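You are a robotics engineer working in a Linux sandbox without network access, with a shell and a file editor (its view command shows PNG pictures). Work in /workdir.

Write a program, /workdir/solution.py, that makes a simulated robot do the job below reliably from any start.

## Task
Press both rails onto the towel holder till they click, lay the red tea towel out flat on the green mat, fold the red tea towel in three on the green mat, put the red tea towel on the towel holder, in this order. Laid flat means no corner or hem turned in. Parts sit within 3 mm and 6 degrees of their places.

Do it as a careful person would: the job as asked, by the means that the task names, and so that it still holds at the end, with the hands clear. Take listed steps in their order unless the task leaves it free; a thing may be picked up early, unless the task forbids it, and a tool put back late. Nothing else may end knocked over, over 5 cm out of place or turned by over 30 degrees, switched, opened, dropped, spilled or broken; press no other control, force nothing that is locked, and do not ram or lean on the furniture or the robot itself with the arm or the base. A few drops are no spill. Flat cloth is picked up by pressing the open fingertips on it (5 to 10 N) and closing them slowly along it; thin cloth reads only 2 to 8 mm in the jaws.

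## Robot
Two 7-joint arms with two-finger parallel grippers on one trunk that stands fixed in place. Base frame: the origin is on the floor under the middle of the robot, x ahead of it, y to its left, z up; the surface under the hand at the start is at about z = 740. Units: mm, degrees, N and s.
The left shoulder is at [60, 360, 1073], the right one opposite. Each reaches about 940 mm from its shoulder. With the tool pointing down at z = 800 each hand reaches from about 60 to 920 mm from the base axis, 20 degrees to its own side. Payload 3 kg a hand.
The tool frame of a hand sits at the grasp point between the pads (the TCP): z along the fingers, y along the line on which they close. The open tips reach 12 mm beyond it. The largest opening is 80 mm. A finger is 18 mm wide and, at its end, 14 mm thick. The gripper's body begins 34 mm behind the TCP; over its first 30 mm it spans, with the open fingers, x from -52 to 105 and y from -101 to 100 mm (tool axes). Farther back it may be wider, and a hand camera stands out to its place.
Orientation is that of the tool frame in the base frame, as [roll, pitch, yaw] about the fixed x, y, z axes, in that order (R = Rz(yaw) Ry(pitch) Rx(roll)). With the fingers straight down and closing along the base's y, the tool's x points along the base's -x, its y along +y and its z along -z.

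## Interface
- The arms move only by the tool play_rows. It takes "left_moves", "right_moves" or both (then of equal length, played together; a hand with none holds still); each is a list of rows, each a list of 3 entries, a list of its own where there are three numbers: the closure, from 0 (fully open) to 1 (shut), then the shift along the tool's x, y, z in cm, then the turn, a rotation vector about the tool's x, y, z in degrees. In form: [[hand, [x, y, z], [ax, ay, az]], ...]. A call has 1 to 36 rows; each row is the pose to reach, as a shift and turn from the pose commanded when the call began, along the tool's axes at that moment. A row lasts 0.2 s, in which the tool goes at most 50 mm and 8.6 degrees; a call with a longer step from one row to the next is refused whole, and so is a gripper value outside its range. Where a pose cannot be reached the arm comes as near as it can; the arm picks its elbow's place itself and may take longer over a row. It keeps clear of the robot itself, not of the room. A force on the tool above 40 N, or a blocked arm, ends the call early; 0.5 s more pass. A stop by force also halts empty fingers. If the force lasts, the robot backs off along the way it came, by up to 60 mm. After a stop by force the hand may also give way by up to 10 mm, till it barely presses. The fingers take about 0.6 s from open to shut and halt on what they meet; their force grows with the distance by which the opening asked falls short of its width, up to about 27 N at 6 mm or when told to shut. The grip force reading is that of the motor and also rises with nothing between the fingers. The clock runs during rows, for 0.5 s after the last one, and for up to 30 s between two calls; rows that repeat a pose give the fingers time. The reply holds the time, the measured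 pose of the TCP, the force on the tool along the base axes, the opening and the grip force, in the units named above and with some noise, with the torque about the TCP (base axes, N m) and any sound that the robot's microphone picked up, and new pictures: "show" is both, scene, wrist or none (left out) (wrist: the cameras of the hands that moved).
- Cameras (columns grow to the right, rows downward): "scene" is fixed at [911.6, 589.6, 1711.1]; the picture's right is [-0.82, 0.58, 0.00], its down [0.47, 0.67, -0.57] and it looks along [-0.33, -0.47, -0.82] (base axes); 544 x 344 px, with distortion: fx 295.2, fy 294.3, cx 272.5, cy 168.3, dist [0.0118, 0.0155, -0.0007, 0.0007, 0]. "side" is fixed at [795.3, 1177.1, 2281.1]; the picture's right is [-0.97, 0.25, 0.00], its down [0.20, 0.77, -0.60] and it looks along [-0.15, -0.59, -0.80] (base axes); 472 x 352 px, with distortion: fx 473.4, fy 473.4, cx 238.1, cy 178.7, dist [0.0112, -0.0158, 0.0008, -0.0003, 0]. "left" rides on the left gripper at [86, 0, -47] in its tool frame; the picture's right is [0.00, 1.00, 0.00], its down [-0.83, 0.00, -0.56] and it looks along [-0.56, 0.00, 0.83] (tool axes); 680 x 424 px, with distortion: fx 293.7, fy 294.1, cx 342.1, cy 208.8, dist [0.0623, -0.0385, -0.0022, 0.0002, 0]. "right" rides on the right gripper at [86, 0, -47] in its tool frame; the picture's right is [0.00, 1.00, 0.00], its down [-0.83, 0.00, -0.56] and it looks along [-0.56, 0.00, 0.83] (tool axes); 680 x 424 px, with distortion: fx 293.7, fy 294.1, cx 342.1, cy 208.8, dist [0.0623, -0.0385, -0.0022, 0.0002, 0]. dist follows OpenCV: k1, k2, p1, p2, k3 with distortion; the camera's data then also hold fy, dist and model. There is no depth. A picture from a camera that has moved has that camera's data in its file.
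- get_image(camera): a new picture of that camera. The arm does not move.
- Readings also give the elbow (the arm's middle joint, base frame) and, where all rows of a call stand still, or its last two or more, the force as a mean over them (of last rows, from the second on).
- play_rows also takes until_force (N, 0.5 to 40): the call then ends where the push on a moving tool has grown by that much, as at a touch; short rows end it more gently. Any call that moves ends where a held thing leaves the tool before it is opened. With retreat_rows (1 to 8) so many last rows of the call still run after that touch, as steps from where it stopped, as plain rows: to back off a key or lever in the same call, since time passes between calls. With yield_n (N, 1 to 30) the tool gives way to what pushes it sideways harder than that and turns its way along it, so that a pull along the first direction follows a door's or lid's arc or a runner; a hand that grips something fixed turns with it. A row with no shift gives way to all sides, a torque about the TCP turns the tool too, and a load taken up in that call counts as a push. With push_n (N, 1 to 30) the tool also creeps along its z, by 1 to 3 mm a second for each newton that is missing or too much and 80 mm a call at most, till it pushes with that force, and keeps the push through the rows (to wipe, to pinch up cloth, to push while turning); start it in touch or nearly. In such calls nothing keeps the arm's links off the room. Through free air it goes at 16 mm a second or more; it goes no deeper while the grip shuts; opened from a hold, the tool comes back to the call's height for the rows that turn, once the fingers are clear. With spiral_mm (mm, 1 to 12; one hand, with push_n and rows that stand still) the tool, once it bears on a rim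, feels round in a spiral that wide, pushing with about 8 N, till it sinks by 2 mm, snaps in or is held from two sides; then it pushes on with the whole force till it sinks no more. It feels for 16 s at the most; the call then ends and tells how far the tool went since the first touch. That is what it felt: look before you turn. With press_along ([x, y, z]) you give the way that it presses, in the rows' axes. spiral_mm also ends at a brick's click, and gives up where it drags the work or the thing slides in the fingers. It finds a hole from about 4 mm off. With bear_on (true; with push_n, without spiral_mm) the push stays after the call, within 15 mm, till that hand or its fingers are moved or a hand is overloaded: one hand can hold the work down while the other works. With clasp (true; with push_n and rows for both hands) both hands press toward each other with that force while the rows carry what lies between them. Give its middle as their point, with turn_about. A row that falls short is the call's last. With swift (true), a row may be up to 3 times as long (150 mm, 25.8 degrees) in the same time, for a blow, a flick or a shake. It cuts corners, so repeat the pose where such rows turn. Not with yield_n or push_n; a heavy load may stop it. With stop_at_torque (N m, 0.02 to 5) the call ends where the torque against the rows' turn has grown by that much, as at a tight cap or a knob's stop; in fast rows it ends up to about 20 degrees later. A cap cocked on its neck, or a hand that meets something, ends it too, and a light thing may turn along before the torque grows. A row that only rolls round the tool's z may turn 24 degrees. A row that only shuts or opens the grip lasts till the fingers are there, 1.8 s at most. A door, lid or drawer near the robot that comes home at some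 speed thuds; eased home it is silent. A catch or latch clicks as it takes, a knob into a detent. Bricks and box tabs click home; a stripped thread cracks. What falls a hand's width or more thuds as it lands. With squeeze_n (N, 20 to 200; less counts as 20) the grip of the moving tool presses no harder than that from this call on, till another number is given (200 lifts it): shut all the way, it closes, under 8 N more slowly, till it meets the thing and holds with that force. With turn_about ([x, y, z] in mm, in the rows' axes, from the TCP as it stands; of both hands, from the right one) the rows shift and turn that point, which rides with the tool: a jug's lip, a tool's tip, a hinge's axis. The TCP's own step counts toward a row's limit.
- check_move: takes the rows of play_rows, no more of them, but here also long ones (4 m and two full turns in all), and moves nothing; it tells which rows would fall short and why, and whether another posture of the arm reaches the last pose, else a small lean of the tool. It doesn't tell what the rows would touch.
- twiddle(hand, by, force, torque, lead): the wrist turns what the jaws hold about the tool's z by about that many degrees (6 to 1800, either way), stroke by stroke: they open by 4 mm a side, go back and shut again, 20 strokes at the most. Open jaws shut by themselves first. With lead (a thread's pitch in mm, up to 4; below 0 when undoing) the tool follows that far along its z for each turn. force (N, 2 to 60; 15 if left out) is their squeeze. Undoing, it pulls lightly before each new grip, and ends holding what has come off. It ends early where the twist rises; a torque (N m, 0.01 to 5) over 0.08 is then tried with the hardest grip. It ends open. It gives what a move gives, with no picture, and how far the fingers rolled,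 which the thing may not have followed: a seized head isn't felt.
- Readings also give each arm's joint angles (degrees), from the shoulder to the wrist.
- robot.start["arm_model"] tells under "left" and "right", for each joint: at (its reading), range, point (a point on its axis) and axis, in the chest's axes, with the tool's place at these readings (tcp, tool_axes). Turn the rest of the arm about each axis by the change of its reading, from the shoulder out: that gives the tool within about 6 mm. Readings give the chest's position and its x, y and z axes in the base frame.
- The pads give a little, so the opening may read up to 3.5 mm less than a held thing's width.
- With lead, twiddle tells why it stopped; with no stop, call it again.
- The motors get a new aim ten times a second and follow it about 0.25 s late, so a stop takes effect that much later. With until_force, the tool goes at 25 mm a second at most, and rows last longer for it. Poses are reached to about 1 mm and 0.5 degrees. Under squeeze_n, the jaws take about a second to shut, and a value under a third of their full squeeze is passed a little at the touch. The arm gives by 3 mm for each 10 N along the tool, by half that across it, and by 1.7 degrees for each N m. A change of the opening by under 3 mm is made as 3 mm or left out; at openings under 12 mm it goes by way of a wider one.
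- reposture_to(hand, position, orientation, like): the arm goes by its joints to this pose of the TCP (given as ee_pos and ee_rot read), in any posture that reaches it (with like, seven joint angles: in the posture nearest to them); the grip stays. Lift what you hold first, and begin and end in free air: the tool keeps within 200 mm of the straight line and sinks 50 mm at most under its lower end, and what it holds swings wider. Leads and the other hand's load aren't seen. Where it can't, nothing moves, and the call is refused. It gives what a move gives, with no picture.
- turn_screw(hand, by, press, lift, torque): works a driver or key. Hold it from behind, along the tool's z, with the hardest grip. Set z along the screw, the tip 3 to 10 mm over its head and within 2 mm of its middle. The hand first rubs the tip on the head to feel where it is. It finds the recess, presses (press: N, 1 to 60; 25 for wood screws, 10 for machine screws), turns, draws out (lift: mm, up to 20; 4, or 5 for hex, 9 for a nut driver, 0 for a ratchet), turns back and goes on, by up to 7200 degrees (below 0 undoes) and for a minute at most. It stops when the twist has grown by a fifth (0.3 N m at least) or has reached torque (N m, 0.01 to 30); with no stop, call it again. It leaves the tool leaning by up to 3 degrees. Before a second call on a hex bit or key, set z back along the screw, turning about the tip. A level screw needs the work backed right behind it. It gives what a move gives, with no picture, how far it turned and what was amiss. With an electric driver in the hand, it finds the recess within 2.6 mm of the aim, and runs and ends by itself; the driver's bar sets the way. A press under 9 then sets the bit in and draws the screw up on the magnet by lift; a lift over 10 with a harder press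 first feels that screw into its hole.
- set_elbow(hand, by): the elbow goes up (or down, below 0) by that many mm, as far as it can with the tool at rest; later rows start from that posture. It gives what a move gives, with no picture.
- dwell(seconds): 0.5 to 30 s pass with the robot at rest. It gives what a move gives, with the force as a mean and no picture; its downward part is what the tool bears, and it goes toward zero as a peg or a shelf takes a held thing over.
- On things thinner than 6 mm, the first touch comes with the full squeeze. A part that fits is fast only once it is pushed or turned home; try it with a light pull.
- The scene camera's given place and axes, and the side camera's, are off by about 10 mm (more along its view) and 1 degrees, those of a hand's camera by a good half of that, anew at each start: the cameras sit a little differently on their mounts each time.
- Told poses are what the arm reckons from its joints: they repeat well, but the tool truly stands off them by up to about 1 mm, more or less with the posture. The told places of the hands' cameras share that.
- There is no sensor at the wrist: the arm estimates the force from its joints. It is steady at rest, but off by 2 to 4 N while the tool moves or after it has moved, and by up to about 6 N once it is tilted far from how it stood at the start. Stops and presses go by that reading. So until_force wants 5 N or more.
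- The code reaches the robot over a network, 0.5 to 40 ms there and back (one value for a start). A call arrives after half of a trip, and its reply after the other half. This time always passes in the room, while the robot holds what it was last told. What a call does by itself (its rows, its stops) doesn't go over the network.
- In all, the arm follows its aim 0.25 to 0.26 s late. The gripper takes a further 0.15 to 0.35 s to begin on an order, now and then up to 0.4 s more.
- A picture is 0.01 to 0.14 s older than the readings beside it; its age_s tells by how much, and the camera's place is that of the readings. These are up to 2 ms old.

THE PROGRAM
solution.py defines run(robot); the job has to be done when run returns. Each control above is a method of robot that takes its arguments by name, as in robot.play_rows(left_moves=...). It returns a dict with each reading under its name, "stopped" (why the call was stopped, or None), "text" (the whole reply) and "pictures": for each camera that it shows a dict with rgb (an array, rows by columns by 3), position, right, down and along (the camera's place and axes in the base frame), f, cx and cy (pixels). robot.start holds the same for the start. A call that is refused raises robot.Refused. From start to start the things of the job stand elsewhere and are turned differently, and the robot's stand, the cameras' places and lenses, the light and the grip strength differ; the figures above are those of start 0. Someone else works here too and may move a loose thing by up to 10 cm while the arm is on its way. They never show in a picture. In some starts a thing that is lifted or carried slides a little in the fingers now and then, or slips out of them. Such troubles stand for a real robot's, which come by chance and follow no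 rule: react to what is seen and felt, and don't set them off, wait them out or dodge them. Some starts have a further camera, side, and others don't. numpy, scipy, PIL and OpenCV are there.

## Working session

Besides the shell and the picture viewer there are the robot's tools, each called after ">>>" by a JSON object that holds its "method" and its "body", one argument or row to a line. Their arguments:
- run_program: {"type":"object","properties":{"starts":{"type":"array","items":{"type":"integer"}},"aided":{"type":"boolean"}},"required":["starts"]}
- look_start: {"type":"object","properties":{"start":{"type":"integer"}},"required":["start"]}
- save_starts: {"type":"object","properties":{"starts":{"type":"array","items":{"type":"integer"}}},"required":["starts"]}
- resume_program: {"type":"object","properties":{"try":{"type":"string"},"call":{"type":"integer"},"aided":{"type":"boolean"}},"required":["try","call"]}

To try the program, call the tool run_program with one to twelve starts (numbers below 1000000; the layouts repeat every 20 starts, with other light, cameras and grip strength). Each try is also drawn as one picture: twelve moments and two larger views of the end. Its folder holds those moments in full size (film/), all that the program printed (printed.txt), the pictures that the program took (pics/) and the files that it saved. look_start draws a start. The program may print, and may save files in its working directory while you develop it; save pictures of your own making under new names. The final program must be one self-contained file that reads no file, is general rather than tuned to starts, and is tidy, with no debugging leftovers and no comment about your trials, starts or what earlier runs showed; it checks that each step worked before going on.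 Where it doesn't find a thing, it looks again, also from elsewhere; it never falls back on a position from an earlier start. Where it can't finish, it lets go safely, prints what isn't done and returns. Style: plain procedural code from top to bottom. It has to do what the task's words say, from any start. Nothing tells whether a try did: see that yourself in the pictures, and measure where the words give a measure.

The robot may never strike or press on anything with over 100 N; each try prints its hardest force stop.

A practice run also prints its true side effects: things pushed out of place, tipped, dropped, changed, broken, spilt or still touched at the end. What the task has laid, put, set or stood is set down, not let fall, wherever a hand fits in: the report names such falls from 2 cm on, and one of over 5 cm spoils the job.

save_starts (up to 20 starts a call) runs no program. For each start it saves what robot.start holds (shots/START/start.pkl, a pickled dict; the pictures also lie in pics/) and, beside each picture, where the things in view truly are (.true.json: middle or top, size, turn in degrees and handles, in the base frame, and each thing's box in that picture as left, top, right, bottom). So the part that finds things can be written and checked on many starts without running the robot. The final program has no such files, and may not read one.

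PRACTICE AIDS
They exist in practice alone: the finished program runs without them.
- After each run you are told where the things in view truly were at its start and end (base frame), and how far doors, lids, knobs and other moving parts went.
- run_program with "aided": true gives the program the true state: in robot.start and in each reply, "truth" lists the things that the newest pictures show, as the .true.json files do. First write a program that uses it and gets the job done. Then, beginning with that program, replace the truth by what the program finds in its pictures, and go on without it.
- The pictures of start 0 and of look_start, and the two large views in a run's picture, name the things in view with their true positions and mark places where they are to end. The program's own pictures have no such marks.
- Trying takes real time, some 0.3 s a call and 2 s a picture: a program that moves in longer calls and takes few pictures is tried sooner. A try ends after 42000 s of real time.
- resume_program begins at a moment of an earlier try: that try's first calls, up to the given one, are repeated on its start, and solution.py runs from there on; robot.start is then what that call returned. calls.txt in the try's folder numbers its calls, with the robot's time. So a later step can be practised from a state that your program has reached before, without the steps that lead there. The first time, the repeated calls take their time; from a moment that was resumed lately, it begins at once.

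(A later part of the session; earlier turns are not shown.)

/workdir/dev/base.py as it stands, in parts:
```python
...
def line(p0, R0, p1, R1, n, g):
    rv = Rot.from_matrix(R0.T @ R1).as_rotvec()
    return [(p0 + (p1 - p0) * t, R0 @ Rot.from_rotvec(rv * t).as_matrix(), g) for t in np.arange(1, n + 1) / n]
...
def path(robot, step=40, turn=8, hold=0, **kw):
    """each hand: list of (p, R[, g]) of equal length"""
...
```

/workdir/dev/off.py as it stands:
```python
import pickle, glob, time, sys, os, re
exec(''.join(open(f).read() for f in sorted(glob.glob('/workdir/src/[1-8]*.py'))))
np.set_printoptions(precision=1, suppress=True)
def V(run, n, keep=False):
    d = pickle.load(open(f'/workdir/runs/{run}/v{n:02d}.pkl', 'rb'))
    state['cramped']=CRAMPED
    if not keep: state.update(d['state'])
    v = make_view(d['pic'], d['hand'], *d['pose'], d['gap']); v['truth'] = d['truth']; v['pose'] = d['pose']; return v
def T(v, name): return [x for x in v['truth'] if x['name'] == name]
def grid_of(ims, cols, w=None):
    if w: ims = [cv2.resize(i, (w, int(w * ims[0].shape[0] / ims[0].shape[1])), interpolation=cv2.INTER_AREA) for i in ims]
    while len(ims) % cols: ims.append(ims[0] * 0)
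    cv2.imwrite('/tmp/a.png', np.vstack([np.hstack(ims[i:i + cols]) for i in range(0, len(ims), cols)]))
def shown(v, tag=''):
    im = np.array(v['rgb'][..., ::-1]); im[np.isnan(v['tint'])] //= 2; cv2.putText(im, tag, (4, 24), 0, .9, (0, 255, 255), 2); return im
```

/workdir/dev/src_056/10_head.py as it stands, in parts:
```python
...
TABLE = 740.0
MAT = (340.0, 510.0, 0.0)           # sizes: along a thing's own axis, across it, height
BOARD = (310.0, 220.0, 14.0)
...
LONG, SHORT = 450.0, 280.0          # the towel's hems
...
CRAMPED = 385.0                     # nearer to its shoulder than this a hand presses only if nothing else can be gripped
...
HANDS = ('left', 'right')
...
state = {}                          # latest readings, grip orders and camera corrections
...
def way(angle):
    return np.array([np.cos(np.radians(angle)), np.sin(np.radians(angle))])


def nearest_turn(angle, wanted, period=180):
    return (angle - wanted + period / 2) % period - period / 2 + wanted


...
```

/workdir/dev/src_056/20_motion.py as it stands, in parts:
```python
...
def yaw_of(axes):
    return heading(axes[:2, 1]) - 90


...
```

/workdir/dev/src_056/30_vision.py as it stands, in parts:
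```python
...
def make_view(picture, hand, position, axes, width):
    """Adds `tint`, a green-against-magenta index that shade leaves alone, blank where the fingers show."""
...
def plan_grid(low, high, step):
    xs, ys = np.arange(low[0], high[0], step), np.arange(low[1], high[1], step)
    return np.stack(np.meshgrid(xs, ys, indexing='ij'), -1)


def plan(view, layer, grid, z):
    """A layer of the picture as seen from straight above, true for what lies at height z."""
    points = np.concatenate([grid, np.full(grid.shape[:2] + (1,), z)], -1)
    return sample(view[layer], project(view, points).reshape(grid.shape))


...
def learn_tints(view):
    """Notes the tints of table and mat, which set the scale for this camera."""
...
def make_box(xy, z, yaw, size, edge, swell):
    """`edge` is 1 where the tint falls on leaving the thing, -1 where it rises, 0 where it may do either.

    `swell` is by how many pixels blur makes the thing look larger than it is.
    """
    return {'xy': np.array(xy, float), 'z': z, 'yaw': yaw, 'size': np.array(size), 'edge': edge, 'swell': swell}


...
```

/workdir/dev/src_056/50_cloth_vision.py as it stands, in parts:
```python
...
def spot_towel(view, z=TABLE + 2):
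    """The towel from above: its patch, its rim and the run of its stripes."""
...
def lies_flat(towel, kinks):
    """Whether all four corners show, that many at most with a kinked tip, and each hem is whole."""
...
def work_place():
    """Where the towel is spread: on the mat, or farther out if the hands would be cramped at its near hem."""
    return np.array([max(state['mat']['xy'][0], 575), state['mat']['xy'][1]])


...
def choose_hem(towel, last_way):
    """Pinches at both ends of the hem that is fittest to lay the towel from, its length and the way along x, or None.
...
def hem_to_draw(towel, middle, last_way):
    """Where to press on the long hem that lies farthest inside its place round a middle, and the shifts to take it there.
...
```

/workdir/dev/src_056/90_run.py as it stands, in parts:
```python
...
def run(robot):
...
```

>>> {"method": "run_program", "body": {
  "starts": [120,122,124,126,128,129,130,133,134,135,138,139],
  "aided": false
}}

```text
start 120: the program ran to its end; ended at 464 s after 209 calls; force stops 0; side effects: none; picture: runs/056_start120/film.png
truly, at the start (base frame, mm): towel holder middle [476.0, -335.0, 754.0], turned 130.0 degrees; side rail middle [453.0, -307.0, 778.0], turned 130.0 degrees; side rail middle [499.0, -363.0, 778.0], turned 130.0 degrees; red tea towel middle [442.0, 367.0, 762.0], its own corners [[473.0, 348.0, 741.0], [506.0, 261.0, 742.0], [362.0, 409.0, 741.0], [508.0, 469.0, 742.0]], 21% lying open; green mat top [470.0, -5.0, 740.0], turned -90.0 degrees; towel holder top [476.0, -335.0, 754.0], turned 130.0 degrees
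truly, at the end (base frame, mm): towel holder middle [468.0, -332.0, 754.0], turned 135.0 degrees; side rail middle [397.0, -262.0, 778.0], turned 135.0 degrees; side rail middle [539.0, -403.0, 778.0], turned 135.0 degrees; red tea towel middle [478.0, -319.0, 761.0], its own corners [[334.0, -364.0, 755.0], [526.0, -198.0, 755.0], [610.0, -260.0, 755.0], [448.0, -443.0, 755.0]], 31% lying open; green mat top [470.0, -5.0, 740.0], turned -90.0 degrees; towel holder top [468.0, -332.0, 754.0], turned 135.0 degrees
Done: both rails clicked on, the towel folded in three and on the holder.

start 122: the program ran to its end; ended at 539 s after 240 calls; force stops 0; side effects: none; picture: runs/056_start122/film.png
truly, at the start (base frame, mm): towel holder middle [544.0, -363.0, 754.0], turned 1.0 degrees; side rail middle [580.0, -362.0, 778.0], turned 1.0 degrees; side rail middle [508.0, -364.0, 778.0], turned 1.0 degrees; red tea towel middle [531.0, 269.0, 763.0], its own corners [[555.0, 244.0, 741.0], [612.0, 171.0, 765.0], [433.0, 248.0, 741.0], [553.0, 396.0, 741.0]], 23% lying open; green mat top [570.0, -55.0, 740.0], turned -90.0 degrees; towel holder top [544.0, -363.0, 754.0], turned 1.0 degrees
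truly, at the end (base frame, mm): towel holder middle [546.0, -360.0, 754.0], turned -1.0 degrees; side rail middle [646.0, -362.0, 778.0], turned -2.0 degrees; side rail middle [446.0, -357.0, 778.0], turned -2.0 degrees; red tea towel middle [542.0, -355.0, 760.0], its own corners [[467.0, -473.0, 777.0], [492.0, -213.0, 755.0], [615.0, -237.0, 755.0], [595.0, -507.0, 761.0]], 33% lying open; green mat top [570.0, -55.0, 740.0], turned -90.0 degrees; towel holder top [546.0, -360.0, 754.0], turned -1.0 degrees
Done: both rails clicked on, the towel folded in three and on the holder.

start 124: the program ran to its end; ended at 547 s after 233 calls; force stops 0; side effects: none; picture: runs/056_start124/film.png
truly, at the start (base frame, mm): towel holder middle [503.0, -437.0, 754.0], turned 73.0 degrees; side rail middle [514.0, -403.0, 778.0], turned 73.0 degrees; side rail middle [492.0, -471.0, 778.0], turned 73.0 degrees; red tea towel middle [451.0, 271.0, 762.0], its own corners [[490.0, 251.0, 741.0], [549.0, 195.0, 766.0], [346.0, 327.0, 741.0], [422.0, 402.0, 741.0]], 25% lying open; green mat top [470.0, -105.0, 740.0], turned -90.0 degrees; towel holder top [503.0, -437.0, 754.0], turned 73.0 degrees
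truly, at the end (base frame, mm): towel holder middle [509.0, -430.0, 754.0], turned 68.0 degrees; side rail middle [546.0, -337.0, 778.0], turned 68.0 degrees; side rail middle [472.0, -523.0, 778.0], turned 68.0 degrees; red tea towel middle [505.0, -430.0, 760.0], its own corners [[589.0, -539.0, 772.0], [348.0, -426.0, 755.0], [418.0, -325.0, 755.0], [665.0, -433.0, 755.0]], 34% lying open; green mat top [470.0, -105.0, 740.0], turned -90.0 degrees; towel holder top [509.0, -430.0, 754.0], turned 68.0 degrees
Done: both rails clicked on, the towel folded in three and on the holder.

start 126: the program ran to its end; ended at 392 s after 177 calls; force stops 0; side effects: none; picture: runs/056_start126/film.png
truly, at the start (base frame, mm): towel holder middle [619.0, -375.0, 754.0], turned 7.0 degrees; side rail middle [654.0, -371.0, 778.0], turned 7.0 degrees; side rail middle [583.0, -379.0, 778.0], turned 7.0 degrees; red tea towel middle [620.0, 274.0, 760.0], its own corners [[651.0, 249.0, 741.0], [679.0, 159.0, 764.0], [536.0, 316.0, 742.0], [695.0, 393.0, 741.0]], 23% lying open; green mat top [620.0, -105.0, 740.0], turned -90.0 degrees; towel holder top [619.0, -375.0, 754.0], turned 7.0 degrees
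truly, at the end (base frame, mm): towel holder middle [624.0, -367.0, 754.0], turned 8.0 degrees; side rail middle [723.0, -353.0, 778.0], turned 8.0 degrees; side rail middle [525.0, -381.0, 778.0], turned 8.0 degrees; red tea towel middle [625.0, -381.0, 761.0], its own corners [[567.0, -512.0, 761.0], [527.0, -262.0, 755.0], [683.0, -248.0, 760.0], [686.0, -490.0, 755.0]], 33% lying open; green mat top [620.0, -105.0, 740.0], turned -90.0 degrees; towel holder top [624.0, -367.0, 754.0], turned 8.0 degrees
Done: both rails clicked on, the towel folded in three and on the holder.

start 128: the program ran to its end; ended at 1556 s after 615 calls; force stops 0; side effects: none; picture: runs/056_start128/film.png
truly, at the start (base frame, mm): towel holder middle [601.0, -382.0, 754.0], turned 84.0 degrees; side rail middle [605.0, -346.0, 778.0], turned 84.0 degrees; side rail middle [598.0, -418.0, 778.0], turned 84.0 degrees; red tea towel middle [568.0, 256.0, 762.0], its own corners [[596.0, 232.0, 741.0], [625.0, 152.0, 771.0], [448.0, 333.0, 742.0], [634.0, 378.0, 747.0]], 24% lying open; green mat top [620.0, -105.0, 740.0], turned -90.0 degrees; towel holder top [601.0, -382.0, 754.0], turned 84.0 degrees
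truly, at the end (base frame, mm): towel holder middle [598.0, -382.0, 754.0], turned 73.0 degrees; side rail middle [626.0, -287.0, 778.0], turned 73.0 degrees; side rail middle [570.0, -478.0, 778.0], turned 73.0 degrees; red tea towel middle [567.0, -25.0, 754.0], its own corners [[592.0, -68.0, 772.0], [580.0, 2.0, 774.0], [600.0, 151.0, 741.0], [559.0, 93.0, 741.0]], 29% lying open; green mat top [620.0, -105.0, 740.0], turned -90.0 degrees; towel holder top [598.0, -382.0, 754.0], turned 73.0 degrees
Not done: the towel is not laid flat, folded or on the holder.

start 129: the program ran to its end; ended at 1546 s after 642 calls; force stops 0; side effects: none; picture: runs/056_start129/film.png
truly, at the start (base frame, mm): towel holder middle [501.0, -381.0, 754.0], turned 109.0 degrees; side rail middle [489.0, -347.0, 778.0], turned 109.0 degrees; side rail middle [512.0, -415.0, 778.0], turned 109.0 degrees; red tea towel middle [413.0, 270.0, 761.0], its own corners [[447.0, 247.0, 741.0], [498.0, 170.0, 763.0], [280.0, 293.0, 743.0], [431.0, 401.0, 741.0]], 25% lying open; green mat top [470.0, -105.0, 740.0], turned -90.0 degrees; towel holder top [501.0, -381.0, 754.0], turned 109.0 degrees
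truly, at the end (base frame, mm): towel holder middle [505.0, -380.0, 754.0], turned 115.0 degrees; side rail middle [463.0, -290.0, 778.0], turned 115.0 degrees; side rail middle [548.0, -471.0, 778.0], turned 115.0 degrees; red tea towel middle [479.0, -113.0, 746.0], its own corners [[629.0, 81.0, 741.0], [408.0, 93.0, 741.0], [387.0, -312.0, 749.0], [524.0, -249.0, 759.0]], 62% lying open; green mat top [470.0, -105.0, 740.0], turned -90.0 degrees; towel holder top [505.0, -380.0, 754.0], turned 115.0 degrees
Not done: the towel is not laid flat, folded or on the holder.

start 130: the program ran to its end; ended at 1489 s after 602 calls; force stops 0; side effects: none; picture: runs/056_start130/film.png
truly, at the start (base frame, mm): towel holder middle [537.0, -440.0, 754.0], turned -147.0 degrees; side rail middle [507.0, -460.0, 778.0], turned -147.0 degrees; side rail middle [567.0, -421.0, 778.0], turned -147.0 degrees; red tea towel middle [449.0, 265.0, 762.0], its own corners [[494.0, 266.0, 741.0], [554.0, 182.0, 776.0], [328.0, 277.0, 745.0], [466.0, 401.0, 757.0]], 24% lying open; green mat top [520.0, -55.0, 740.0], turned -90.0 degrees; towel holder top [537.0, -440.0, 754.0], turned -147.0 degrees
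truly, at the end (base frame, mm): towel holder middle [539.0, -439.0, 754.0], turned -154.0 degrees; side rail middle [449.0, -483.0, 778.0], turned -154.0 degrees; side rail middle [628.0, -395.0, 778.0], turned -154.0 degrees; red tea towel middle [539.0, -444.0, 759.0], its own corners [[408.0, -350.0, 755.0], [535.0, -588.0, 755.0], [655.0, -550.0, 755.0], [566.0, -309.0, 767.0]], 36% lying open; green mat top [520.0, -55.0, 740.0], turned -90.0 degrees; towel holder top [539.0, -439.0, 754.0], turned -154.0 degrees
Done: both rails clicked on, the towel folded in three and on the holder.

start 133: the program ran to its end; ended at 1357 s after 563 calls; force stops 1, the hardest at 53 N; side effects: none; picture: runs/056_start133/film.png
truly, at the start (base frame, mm): towel holder middle [524.0, -316.0, 754.0], turned -15.0 degrees; side rail middle [559.0, -325.0, 778.0], turned -15.0 degrees; side rail middle [489.0, -307.0, 778.0], turned -15.0 degrees; red tea towel middle [456.0, 335.0, 761.0], its own corners [[495.0, 308.0, 742.0], [518.0, 218.0, 765.0], [355.0, 441.0, 742.0], [490.0, 457.0, 742.0]], 27% lying open; green mat top [520.0, -5.0, 740.0], turned -90.0 degrees; towel holder top [524.0, -316.0, 754.0], turned -15.0 degrees
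truly, at the end (base frame, mm): towel holder middle [522.0, -312.0, 754.0], turned 2.0 degrees; side rail middle [622.0, -309.0, 778.0], turned 2.0 degrees; side rail middle [422.0, -315.0, 778.0], turned 2.0 degrees; red tea towel middle [519.0, -307.0, 760.0], its own corners [[460.0, -162.0, 755.0], [456.0, -423.0, 771.0], [577.0, -455.0, 755.0], [587.0, -191.0, 755.0]], 34% lying open; green mat top [520.0, -5.0, 740.0], turned -90.0 degrees; towel holder top [522.0, -312.0, 754.0], turned 2.0 degrees
Done: both rails clicked on, the towel folded in three and on the holder.

start 134: the program ran to its end; ended at 374 s after 161 calls; force stops 0; side effects: none; picture: runs/056_start134/film.png
truly, at the start (base frame, mm): towel holder middle [693.0, -396.0, 754.0], turned -107.0 degrees; side rail middle [682.0, -431.0, 778.0], turned -107.0 degrees; side rail middle [703.0, -362.0, 778.0], turned -107.0 degrees; red tea towel middle [539.0, 270.0, 762.0], its own corners [[579.0, 259.0, 742.0], [608.0, 164.0, 769.0], [431.0, 311.0, 743.0], [599.0, 388.0, 751.0]], 24% lying open; green mat top [620.0, -105.0, 740.0], turned -90.0 degrees; towel holder top [693.0, -396.0, 754.0], turned -107.0 degrees
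truly, at the end (base frame, mm): towel holder middle [693.0, -393.0, 754.0], turned -108.0 degrees; side rail middle [661.0, -488.0, 778.0], turned -108.0 degrees; side rail middle [724.0, -298.0, 778.0], turned -108.0 degrees; red tea towel middle [708.0, -403.0, 764.0], its own corners [[789.0, -504.0, 761.0], [560.0, -431.0, 755.0], [630.0, -306.0, 755.0], [808.0, -360.0, 755.0]], 29% lying open; green mat top [620.0, -105.0, 740.0], turned -90.0 degrees; towel holder top [693.0, -393.0, 754.0], turned -108.0 degrees
Done: both rails clicked on, the towel folded in three and on the holder.

start 135: the program ran to its end; ended at 838 s after 346 calls; force stops 0; side effects: none; picture: runs/056_start135/film.png
truly, at the start (base frame, mm): towel holder middle [449.0, -415.0, 754.0], turned 86.0 degrees; side rail middle [452.0, -379.0, 778.0], turned 86.0 degrees; side rail middle [447.0, -451.0, 778.0], turned 86.0 degrees; red tea towel middle [384.0, 417.0, 760.0], its own corners [[423.0, 397.0, 741.0], [475.0, 323.0, 742.0], [290.0, 449.0, 741.0], [420.0, 535.0, 741.0]], 24% lying open; green mat top [470.0, -5.0, 740.0], turned -90.0 degrees
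truly, at the end (base frame, mm): towel holder middle [448.0, -414.0, 754.0], turned 81.0 degrees; side rail middle [463.0, -315.0, 778.0], turned 81.0 degrees; side rail middle [433.0, -513.0, 778.0], turned 81.0 degrees; red tea towel middle [453.0, -417.0, 761.0], its own corners [[588.0, -495.0, 759.0], [327.0, -471.0, 776.0], [316.0, -333.0, 758.0], [574.0, -367.0, 755.0]], 33% lying open; green mat top [470.0, -5.0, 740.0], turned -90.0 degrees; towel holder top [448.0, -414.0, 754.0], turned 81.0 degrees
Done: both rails clicked on, the towel folded in three and on the holder.

start 138: the program ran to its end; ended at 1180 s after 454 calls; force stops 0; side effects: none; picture: runs/056_start138/film.png
truly, at the start (base frame, mm): towel holder middle [449.0, -380.0, 754.0], turned -29.0 degrees; side rail middle [481.0, -398.0, 778.0], turned -29.0 degrees; side rail middle [418.0, -363.0, 778.0], turned -29.0 degrees; red tea towel middle [305.0, 309.0, 763.0], its own corners [[337.0, 285.0, 741.0], [379.0, 213.0, 784.0], [225.0, 312.0, 743.0], [327.0, 470.0, 745.0]], 23% lying open; green mat top [420.0, -55.0, 740.0], turned -90.0 degrees
truly, at the end (base frame, mm): towel holder middle [439.0, -380.0, 754.0], turned -19.0 degrees; side rail middle [534.0, -413.0, 778.0], turned -19.0 degrees; side rail middle [345.0, -348.0, 778.0], turned -19.0 degrees; red tea towel middle [433.0, -369.0, 761.0], its own corners [[457.0, -507.0, 763.0], [547.0, -274.0, 755.0], [405.0, -237.0, 755.0], [326.0, -475.0, 755.0]], 32% lying open; green mat top [420.0, -55.0, 740.0], turned -90.0 degrees; towel holder top [439.0, -380.0, 754.0], turned -19.0 degrees
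Done: both rails clicked on, the towel folded in three and on the holder.

start 139: the program ran to its end; ended at 692 s after 277 calls; force stops 0; side effects: none; picture: runs/056_start139/film.png
truly, at the start (base frame, mm): towel holder middle [687.0, -463.0, 754.0], turned -62.0 degrees; side rail middle [704.0, -495.0, 778.0], turned -62.0 degrees; side rail middle [670.0, -432.0, 778.0], turned -62.0 degrees; red tea towel middle [553.0, 328.0, 761.0], its own corners [[588.0, 309.0, 741.0], [636.0, 234.0, 742.0], [432.0, 404.0, 743.0], [603.0, 430.0, 752.0]], 25% lying open; green mat top [570.0, -55.0, 740.0], turned -90.0 degrees; towel holder top [687.0, -463.0, 754.0], turned -62.0 degrees
truly, at the end (base frame, mm): towel holder middle [686.0, -462.0, 754.0], turned -59.0 degrees; side rail middle [738.0, -548.0, 778.0], turned -59.0 degrees; side rail middle [634.0, -377.0, 778.0], turned -59.0 degrees; red tea towel middle [688.0, -459.0, 760.0], its own corners [[771.0, -330.0, 755.0], [550.0, -462.0, 764.0], [587.0, -583.0, 755.0], [827.0, -455.0, 761.0]], 34% lying open; green mat top [570.0, -55.0, 740.0], turned -90.0 degrees; towel holder top [686.0, -462.0, 754.0], turned -59.0 degrees
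Done: both rails clicked on, the towel folded in three and on the holder.
```

```bash
cd /workdir; ls runs/056_start128 runs/056_start128/pics | head -30; ls runs/056_start128/pics | wc -l; f=$(ls runs/056_start128/pics/*.json | sed -n 30p); cat $f; echo; sed -n 100,125p runs/056_start128/calls.txt; cat dev/towels.py
```

```text
runs/056_start128:
calls.txt
film
film.png
pics
printed.txt
solution.py

runs/056_start128/pics:
000_left.json
000_left.png
000_right.json
000_right.png
000_scene.json
000_scene.png
000_side.json
000_side.png
002_left.json
002_left.png
003_right.json
003_right.png
006_left.json
006_left.png
007_right.json
007_right.png
009_left.json
009_left.png
010_right.json
010_right.png
013_right.json
178
{"position": [537.5, 19.1, 1209.8], "right": [0.0044, 1.0, 0.0032], "down": [0.9179, -0.0053, 0.3968], "along": [0.3968, 0.0012, -0.9179], "f": 293.7, "cx": 342.1, "cy": 208.8, "fy": 294.1, "dist": [0.0623, -0.0385, -0.0022, 0.0002, 0], "model": "radial", "age_s": 0.037}
100 195.3 s play_rows
101 196.3 s play_rows
102 200.8 s play_rows
103 204.6 s play_rows
104 207.3 s play_rows
105 207.3 s get_image
106 210.2 s play_rows
107 211.8 s play_rows
108 220.1 s play_rows
109 221.0 s play_rows
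110 224.2 s play_rows
111 226.4 s play_rows
112 229.3 s play_rows
113 230.5 s play_rows
114 233.0 s play_rows
115 234.1 s play_rows
116 237.5 s play_rows
117 237.5 s get_image
118 242.0 s play_rows
119 243.6 s play_rows
120 251.7 s play_rows
121 253.2 s play_rows
122 256.3 s play_rows
123 258.0 s play_rows
124 260.5 s play_rows
125 263.1 s play_rows
# towels.py run [first] [count] [cols]: plan views of every towel photo
import sys; A=sys.argv[1:]
exec(open('/workdir/dev/off.py').read())
def planrgb(v, lo, hi, step):
    g = plan_grid(lo, hi, step); v['f32'] = np.asarray(v['rgb'], np.float32)
    im = np.nan_to_num(plan(v, 'f32', g, TABLE + 2))[::-1, ::-1, ::-1]
    return np.ascontiguousarray(np.clip(im * 1.25, 0, 255).astype(np.uint8))
def cell(run, n, step=2.7):
    v = V(run, n); m = state['mat']['xy']; lo, hi = np.array([310, m[1] - 330]), np.array([850, m[1] + 480])
    im = planrgb(v, lo, hi, step); px = lambda p: (int((hi[1] - p[1]) / step), int((hi[0] - p[0]) / step))
    tw = T(v, 'red tea towel') if v['truth'] else []
    if tw:
        for k, c in enumerate(tw[0]['own_corners']): cv2.putText(im, str(k), (px(c)[0] - 4, px(c)[1] + 4), 0, .45, (255, 255, 0), 1)
    cv2.putText(im, f"{run.split('start')[1]}:{n} {tw[0]['lies_open'] if tw else ''}", (3, 14), 0, .5, (0, 255, 255), 1)
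    return im
if __name__ == '__main__':
    ims = []
    for run in A[0].split(','):
        L = open(f'/workdir/runs/{run}/log.txt').read(); L = L[max(L.find('look_at_towel'), 0):]
        ns = [int(x) for x in re.findall(r'photo v(\d+)', L)]
        a = int(A[1]) if len(A) > 1 else 0; c = int(A[2]) if len(A) > 2 else 99
        ims += [cell(run, n) for n in ns[a:a + c]]
    grid_of(ims, int(A[3]) if len(A) > 3 else 5)
```

```bash
cd /workdir; cat > dev/pics.py <<'E'
# pics.py run:start first count cols step : plan views of the program's own towel pictures
exec(open('/workdir/dev/off.py').read())
import json
MATS={0:(470,-5),1:(620,45),2:(570,-55),3:(470,45),4:(470,-105),5:(520,-55),6:(620,-105),7:(570,45),8:(620,-105),9:(470,-105),10:(520,-55),11:(470,-105),12:(470,45),13:(520,-5),14:(620,-105),15:(470,-5),16:(470,-105),17:(470,-105),18:(420,-55),19:(570,-55)}
def pic(f):
    j=json.load(open(f)); hand=f[:-5].split('_')[-1]
    p={k:(np.array(v,float) if isinstance(v,list) else v) for k,v in j.items()}; p['rgb']=cv2.imread(f[:-4]+'png')[...,::-1].copy()
    Cw=np.array([p['right'],p['down'],p['along']]).T; Ct=np.array([[0,1,0],[-.83,0,-.56],[-.56,0,.83]]).T
    axes=Rotation.from_matrix(Cw@Ct.T).as_matrix(); pos=p['position']-axes@[86,0,-47]
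    v=make_view(p,hand,pos,axes,14); v['pose']=(pos,axes); v['call']=int(os.path.basename(f).split('_')[0]); return v
def load(run):
    d='/workdir/runs/%s_start%s'%tuple(run.split(':')); s=int(run.split(':')[1])
    state.clear(); state.update(cramped=CRAMPED,tints={},mount={h:np.zeros(6) for h in HANDS},rails=[],opening={h:14 for h in HANDS},readings={h+'_width':14 for h in HANDS})
    fs=[f for f in sorted(glob.glob(d+'/pics/*.json')) if not os.path.basename(f).startswith('000')]
    for f in fs[:2]: learn_tints(pic(f))
    state['mat']=make_box(MATS[s%20],TABLE,0,MAT,1,0); m=state['mat']['xy']; state['board']=make_box(m+[50,-470],747,90,BOARD,0,0)
    times={int(l.split()[0]):float(l.split()[1]) for l in open(d+'/calls.txt') if l[0].isdigit()}
    return fs,times
def planrgb(v, lo, hi, step, z=TABLE+2):
    g = plan_grid(lo, hi, step); v['f32'] = np.asarray(v['rgb'], np.float32)
    return np.ascontiguousarray(np.clip(np.nan_to_num(plan(v, 'f32', g, z))[::-1, ::-1, ::-1] * 1.2, 0, 255).astype(np.uint8))
def towel_pics(run):
    fs,times=load(run); out=[]
    for f in fs:
        v=pic(f)
        if abs(nearest_turn(yaw_of(v['pose'][1]),0,360))<8 and v['call']>25 and v['position'][2]>1100: out.append(v)
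    keep=[v for v,w in zip(out,out[1:]+[None]) if w is None or w['call']-v['call']>3]
    return keep,times
def decide(t):
    if lies_flat(t,0): return 'flat',{}
    d=hem_to_draw(t,work_place(),0); c=choose_hem(t,0)
    return ('D' if d else '')+((('L' if c[1]==LONG else 'S')+'%+d'%c[2]) if c else 'O'), (c[0] if c else {})
if __name__=='__main__':
    A=sys.argv[1:]; vs,times=towel_pics(A[0]); step=float(A[4]); m=state['mat']['xy']; lo,hi=np.array([330,m[1]-330]),np.array([860,m[1]+500]); ims=[]; print(len(vs))
    px=lambda p:(int((hi[1]-p[1])/step),int((hi[0]-p[0])/step))
    for v in vs[int(A[1]):int(A[1])+int(A[2])]:
        im=planrgb(v,lo,hi,step); t=spot_towel(v); tag=''
        if t and v['hand']=='left':
            tag,spots=decide(t)
            for h,(xy,yaw) in spots.items(): cv2.line(im,px(xy-30*way(yaw+90)),px(xy+30*way(yaw+90)),(255,80,0) if h=='left' else (0,255,255),2)
        cv2.putText(im,'%d%s %.2f %s'%(v['call'],v['hand'][0],t['opened'] if t else 0,tag),(3,14),0,.5,(0,0,0),2); ims.append(im)
    grid_of(ims,int(A[3]))
E
time python3 dev/pics.py 056:128 0 64 8 3.3
```

```text
50
real	0m14.288s
user	0m17.144s
sys	0m1.596s
```

View /tmp/a.png

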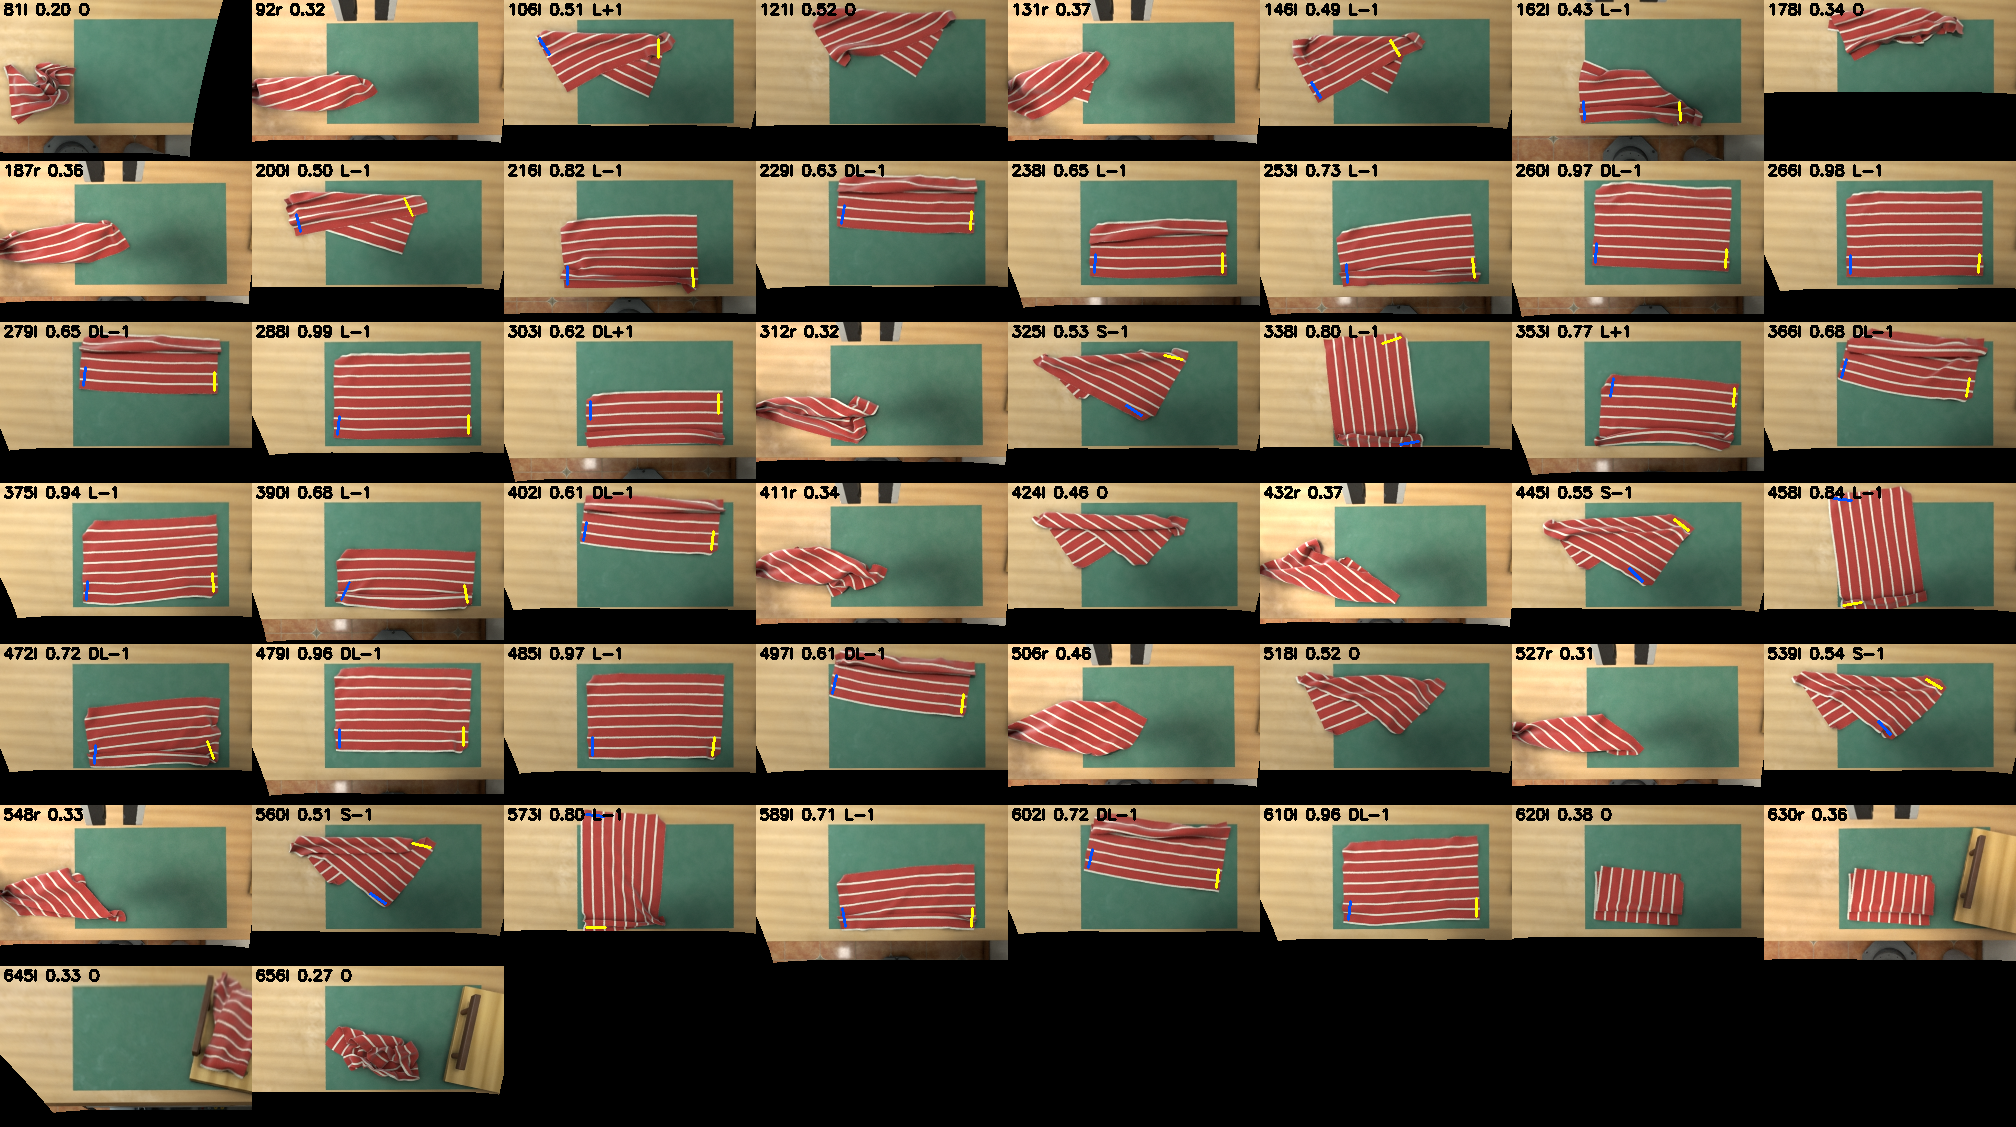

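```bash
cd /workdir; python3 dev/pics.py 056:129 0 64 8 3.3; cp /tmp/a.png /tmp/b.png; python3 dev/pics.py 056:130 0 64 8 3.3; cp /tmp/a.png /tmp/c.png; python3 dev/pics.py 056:133 0 64 8 3.3; cp /tmp/a.png /tmp/d.png; python3 dev/pics.py 056:138 0 64 8 3.3
```

```text
56
60
46
41
```

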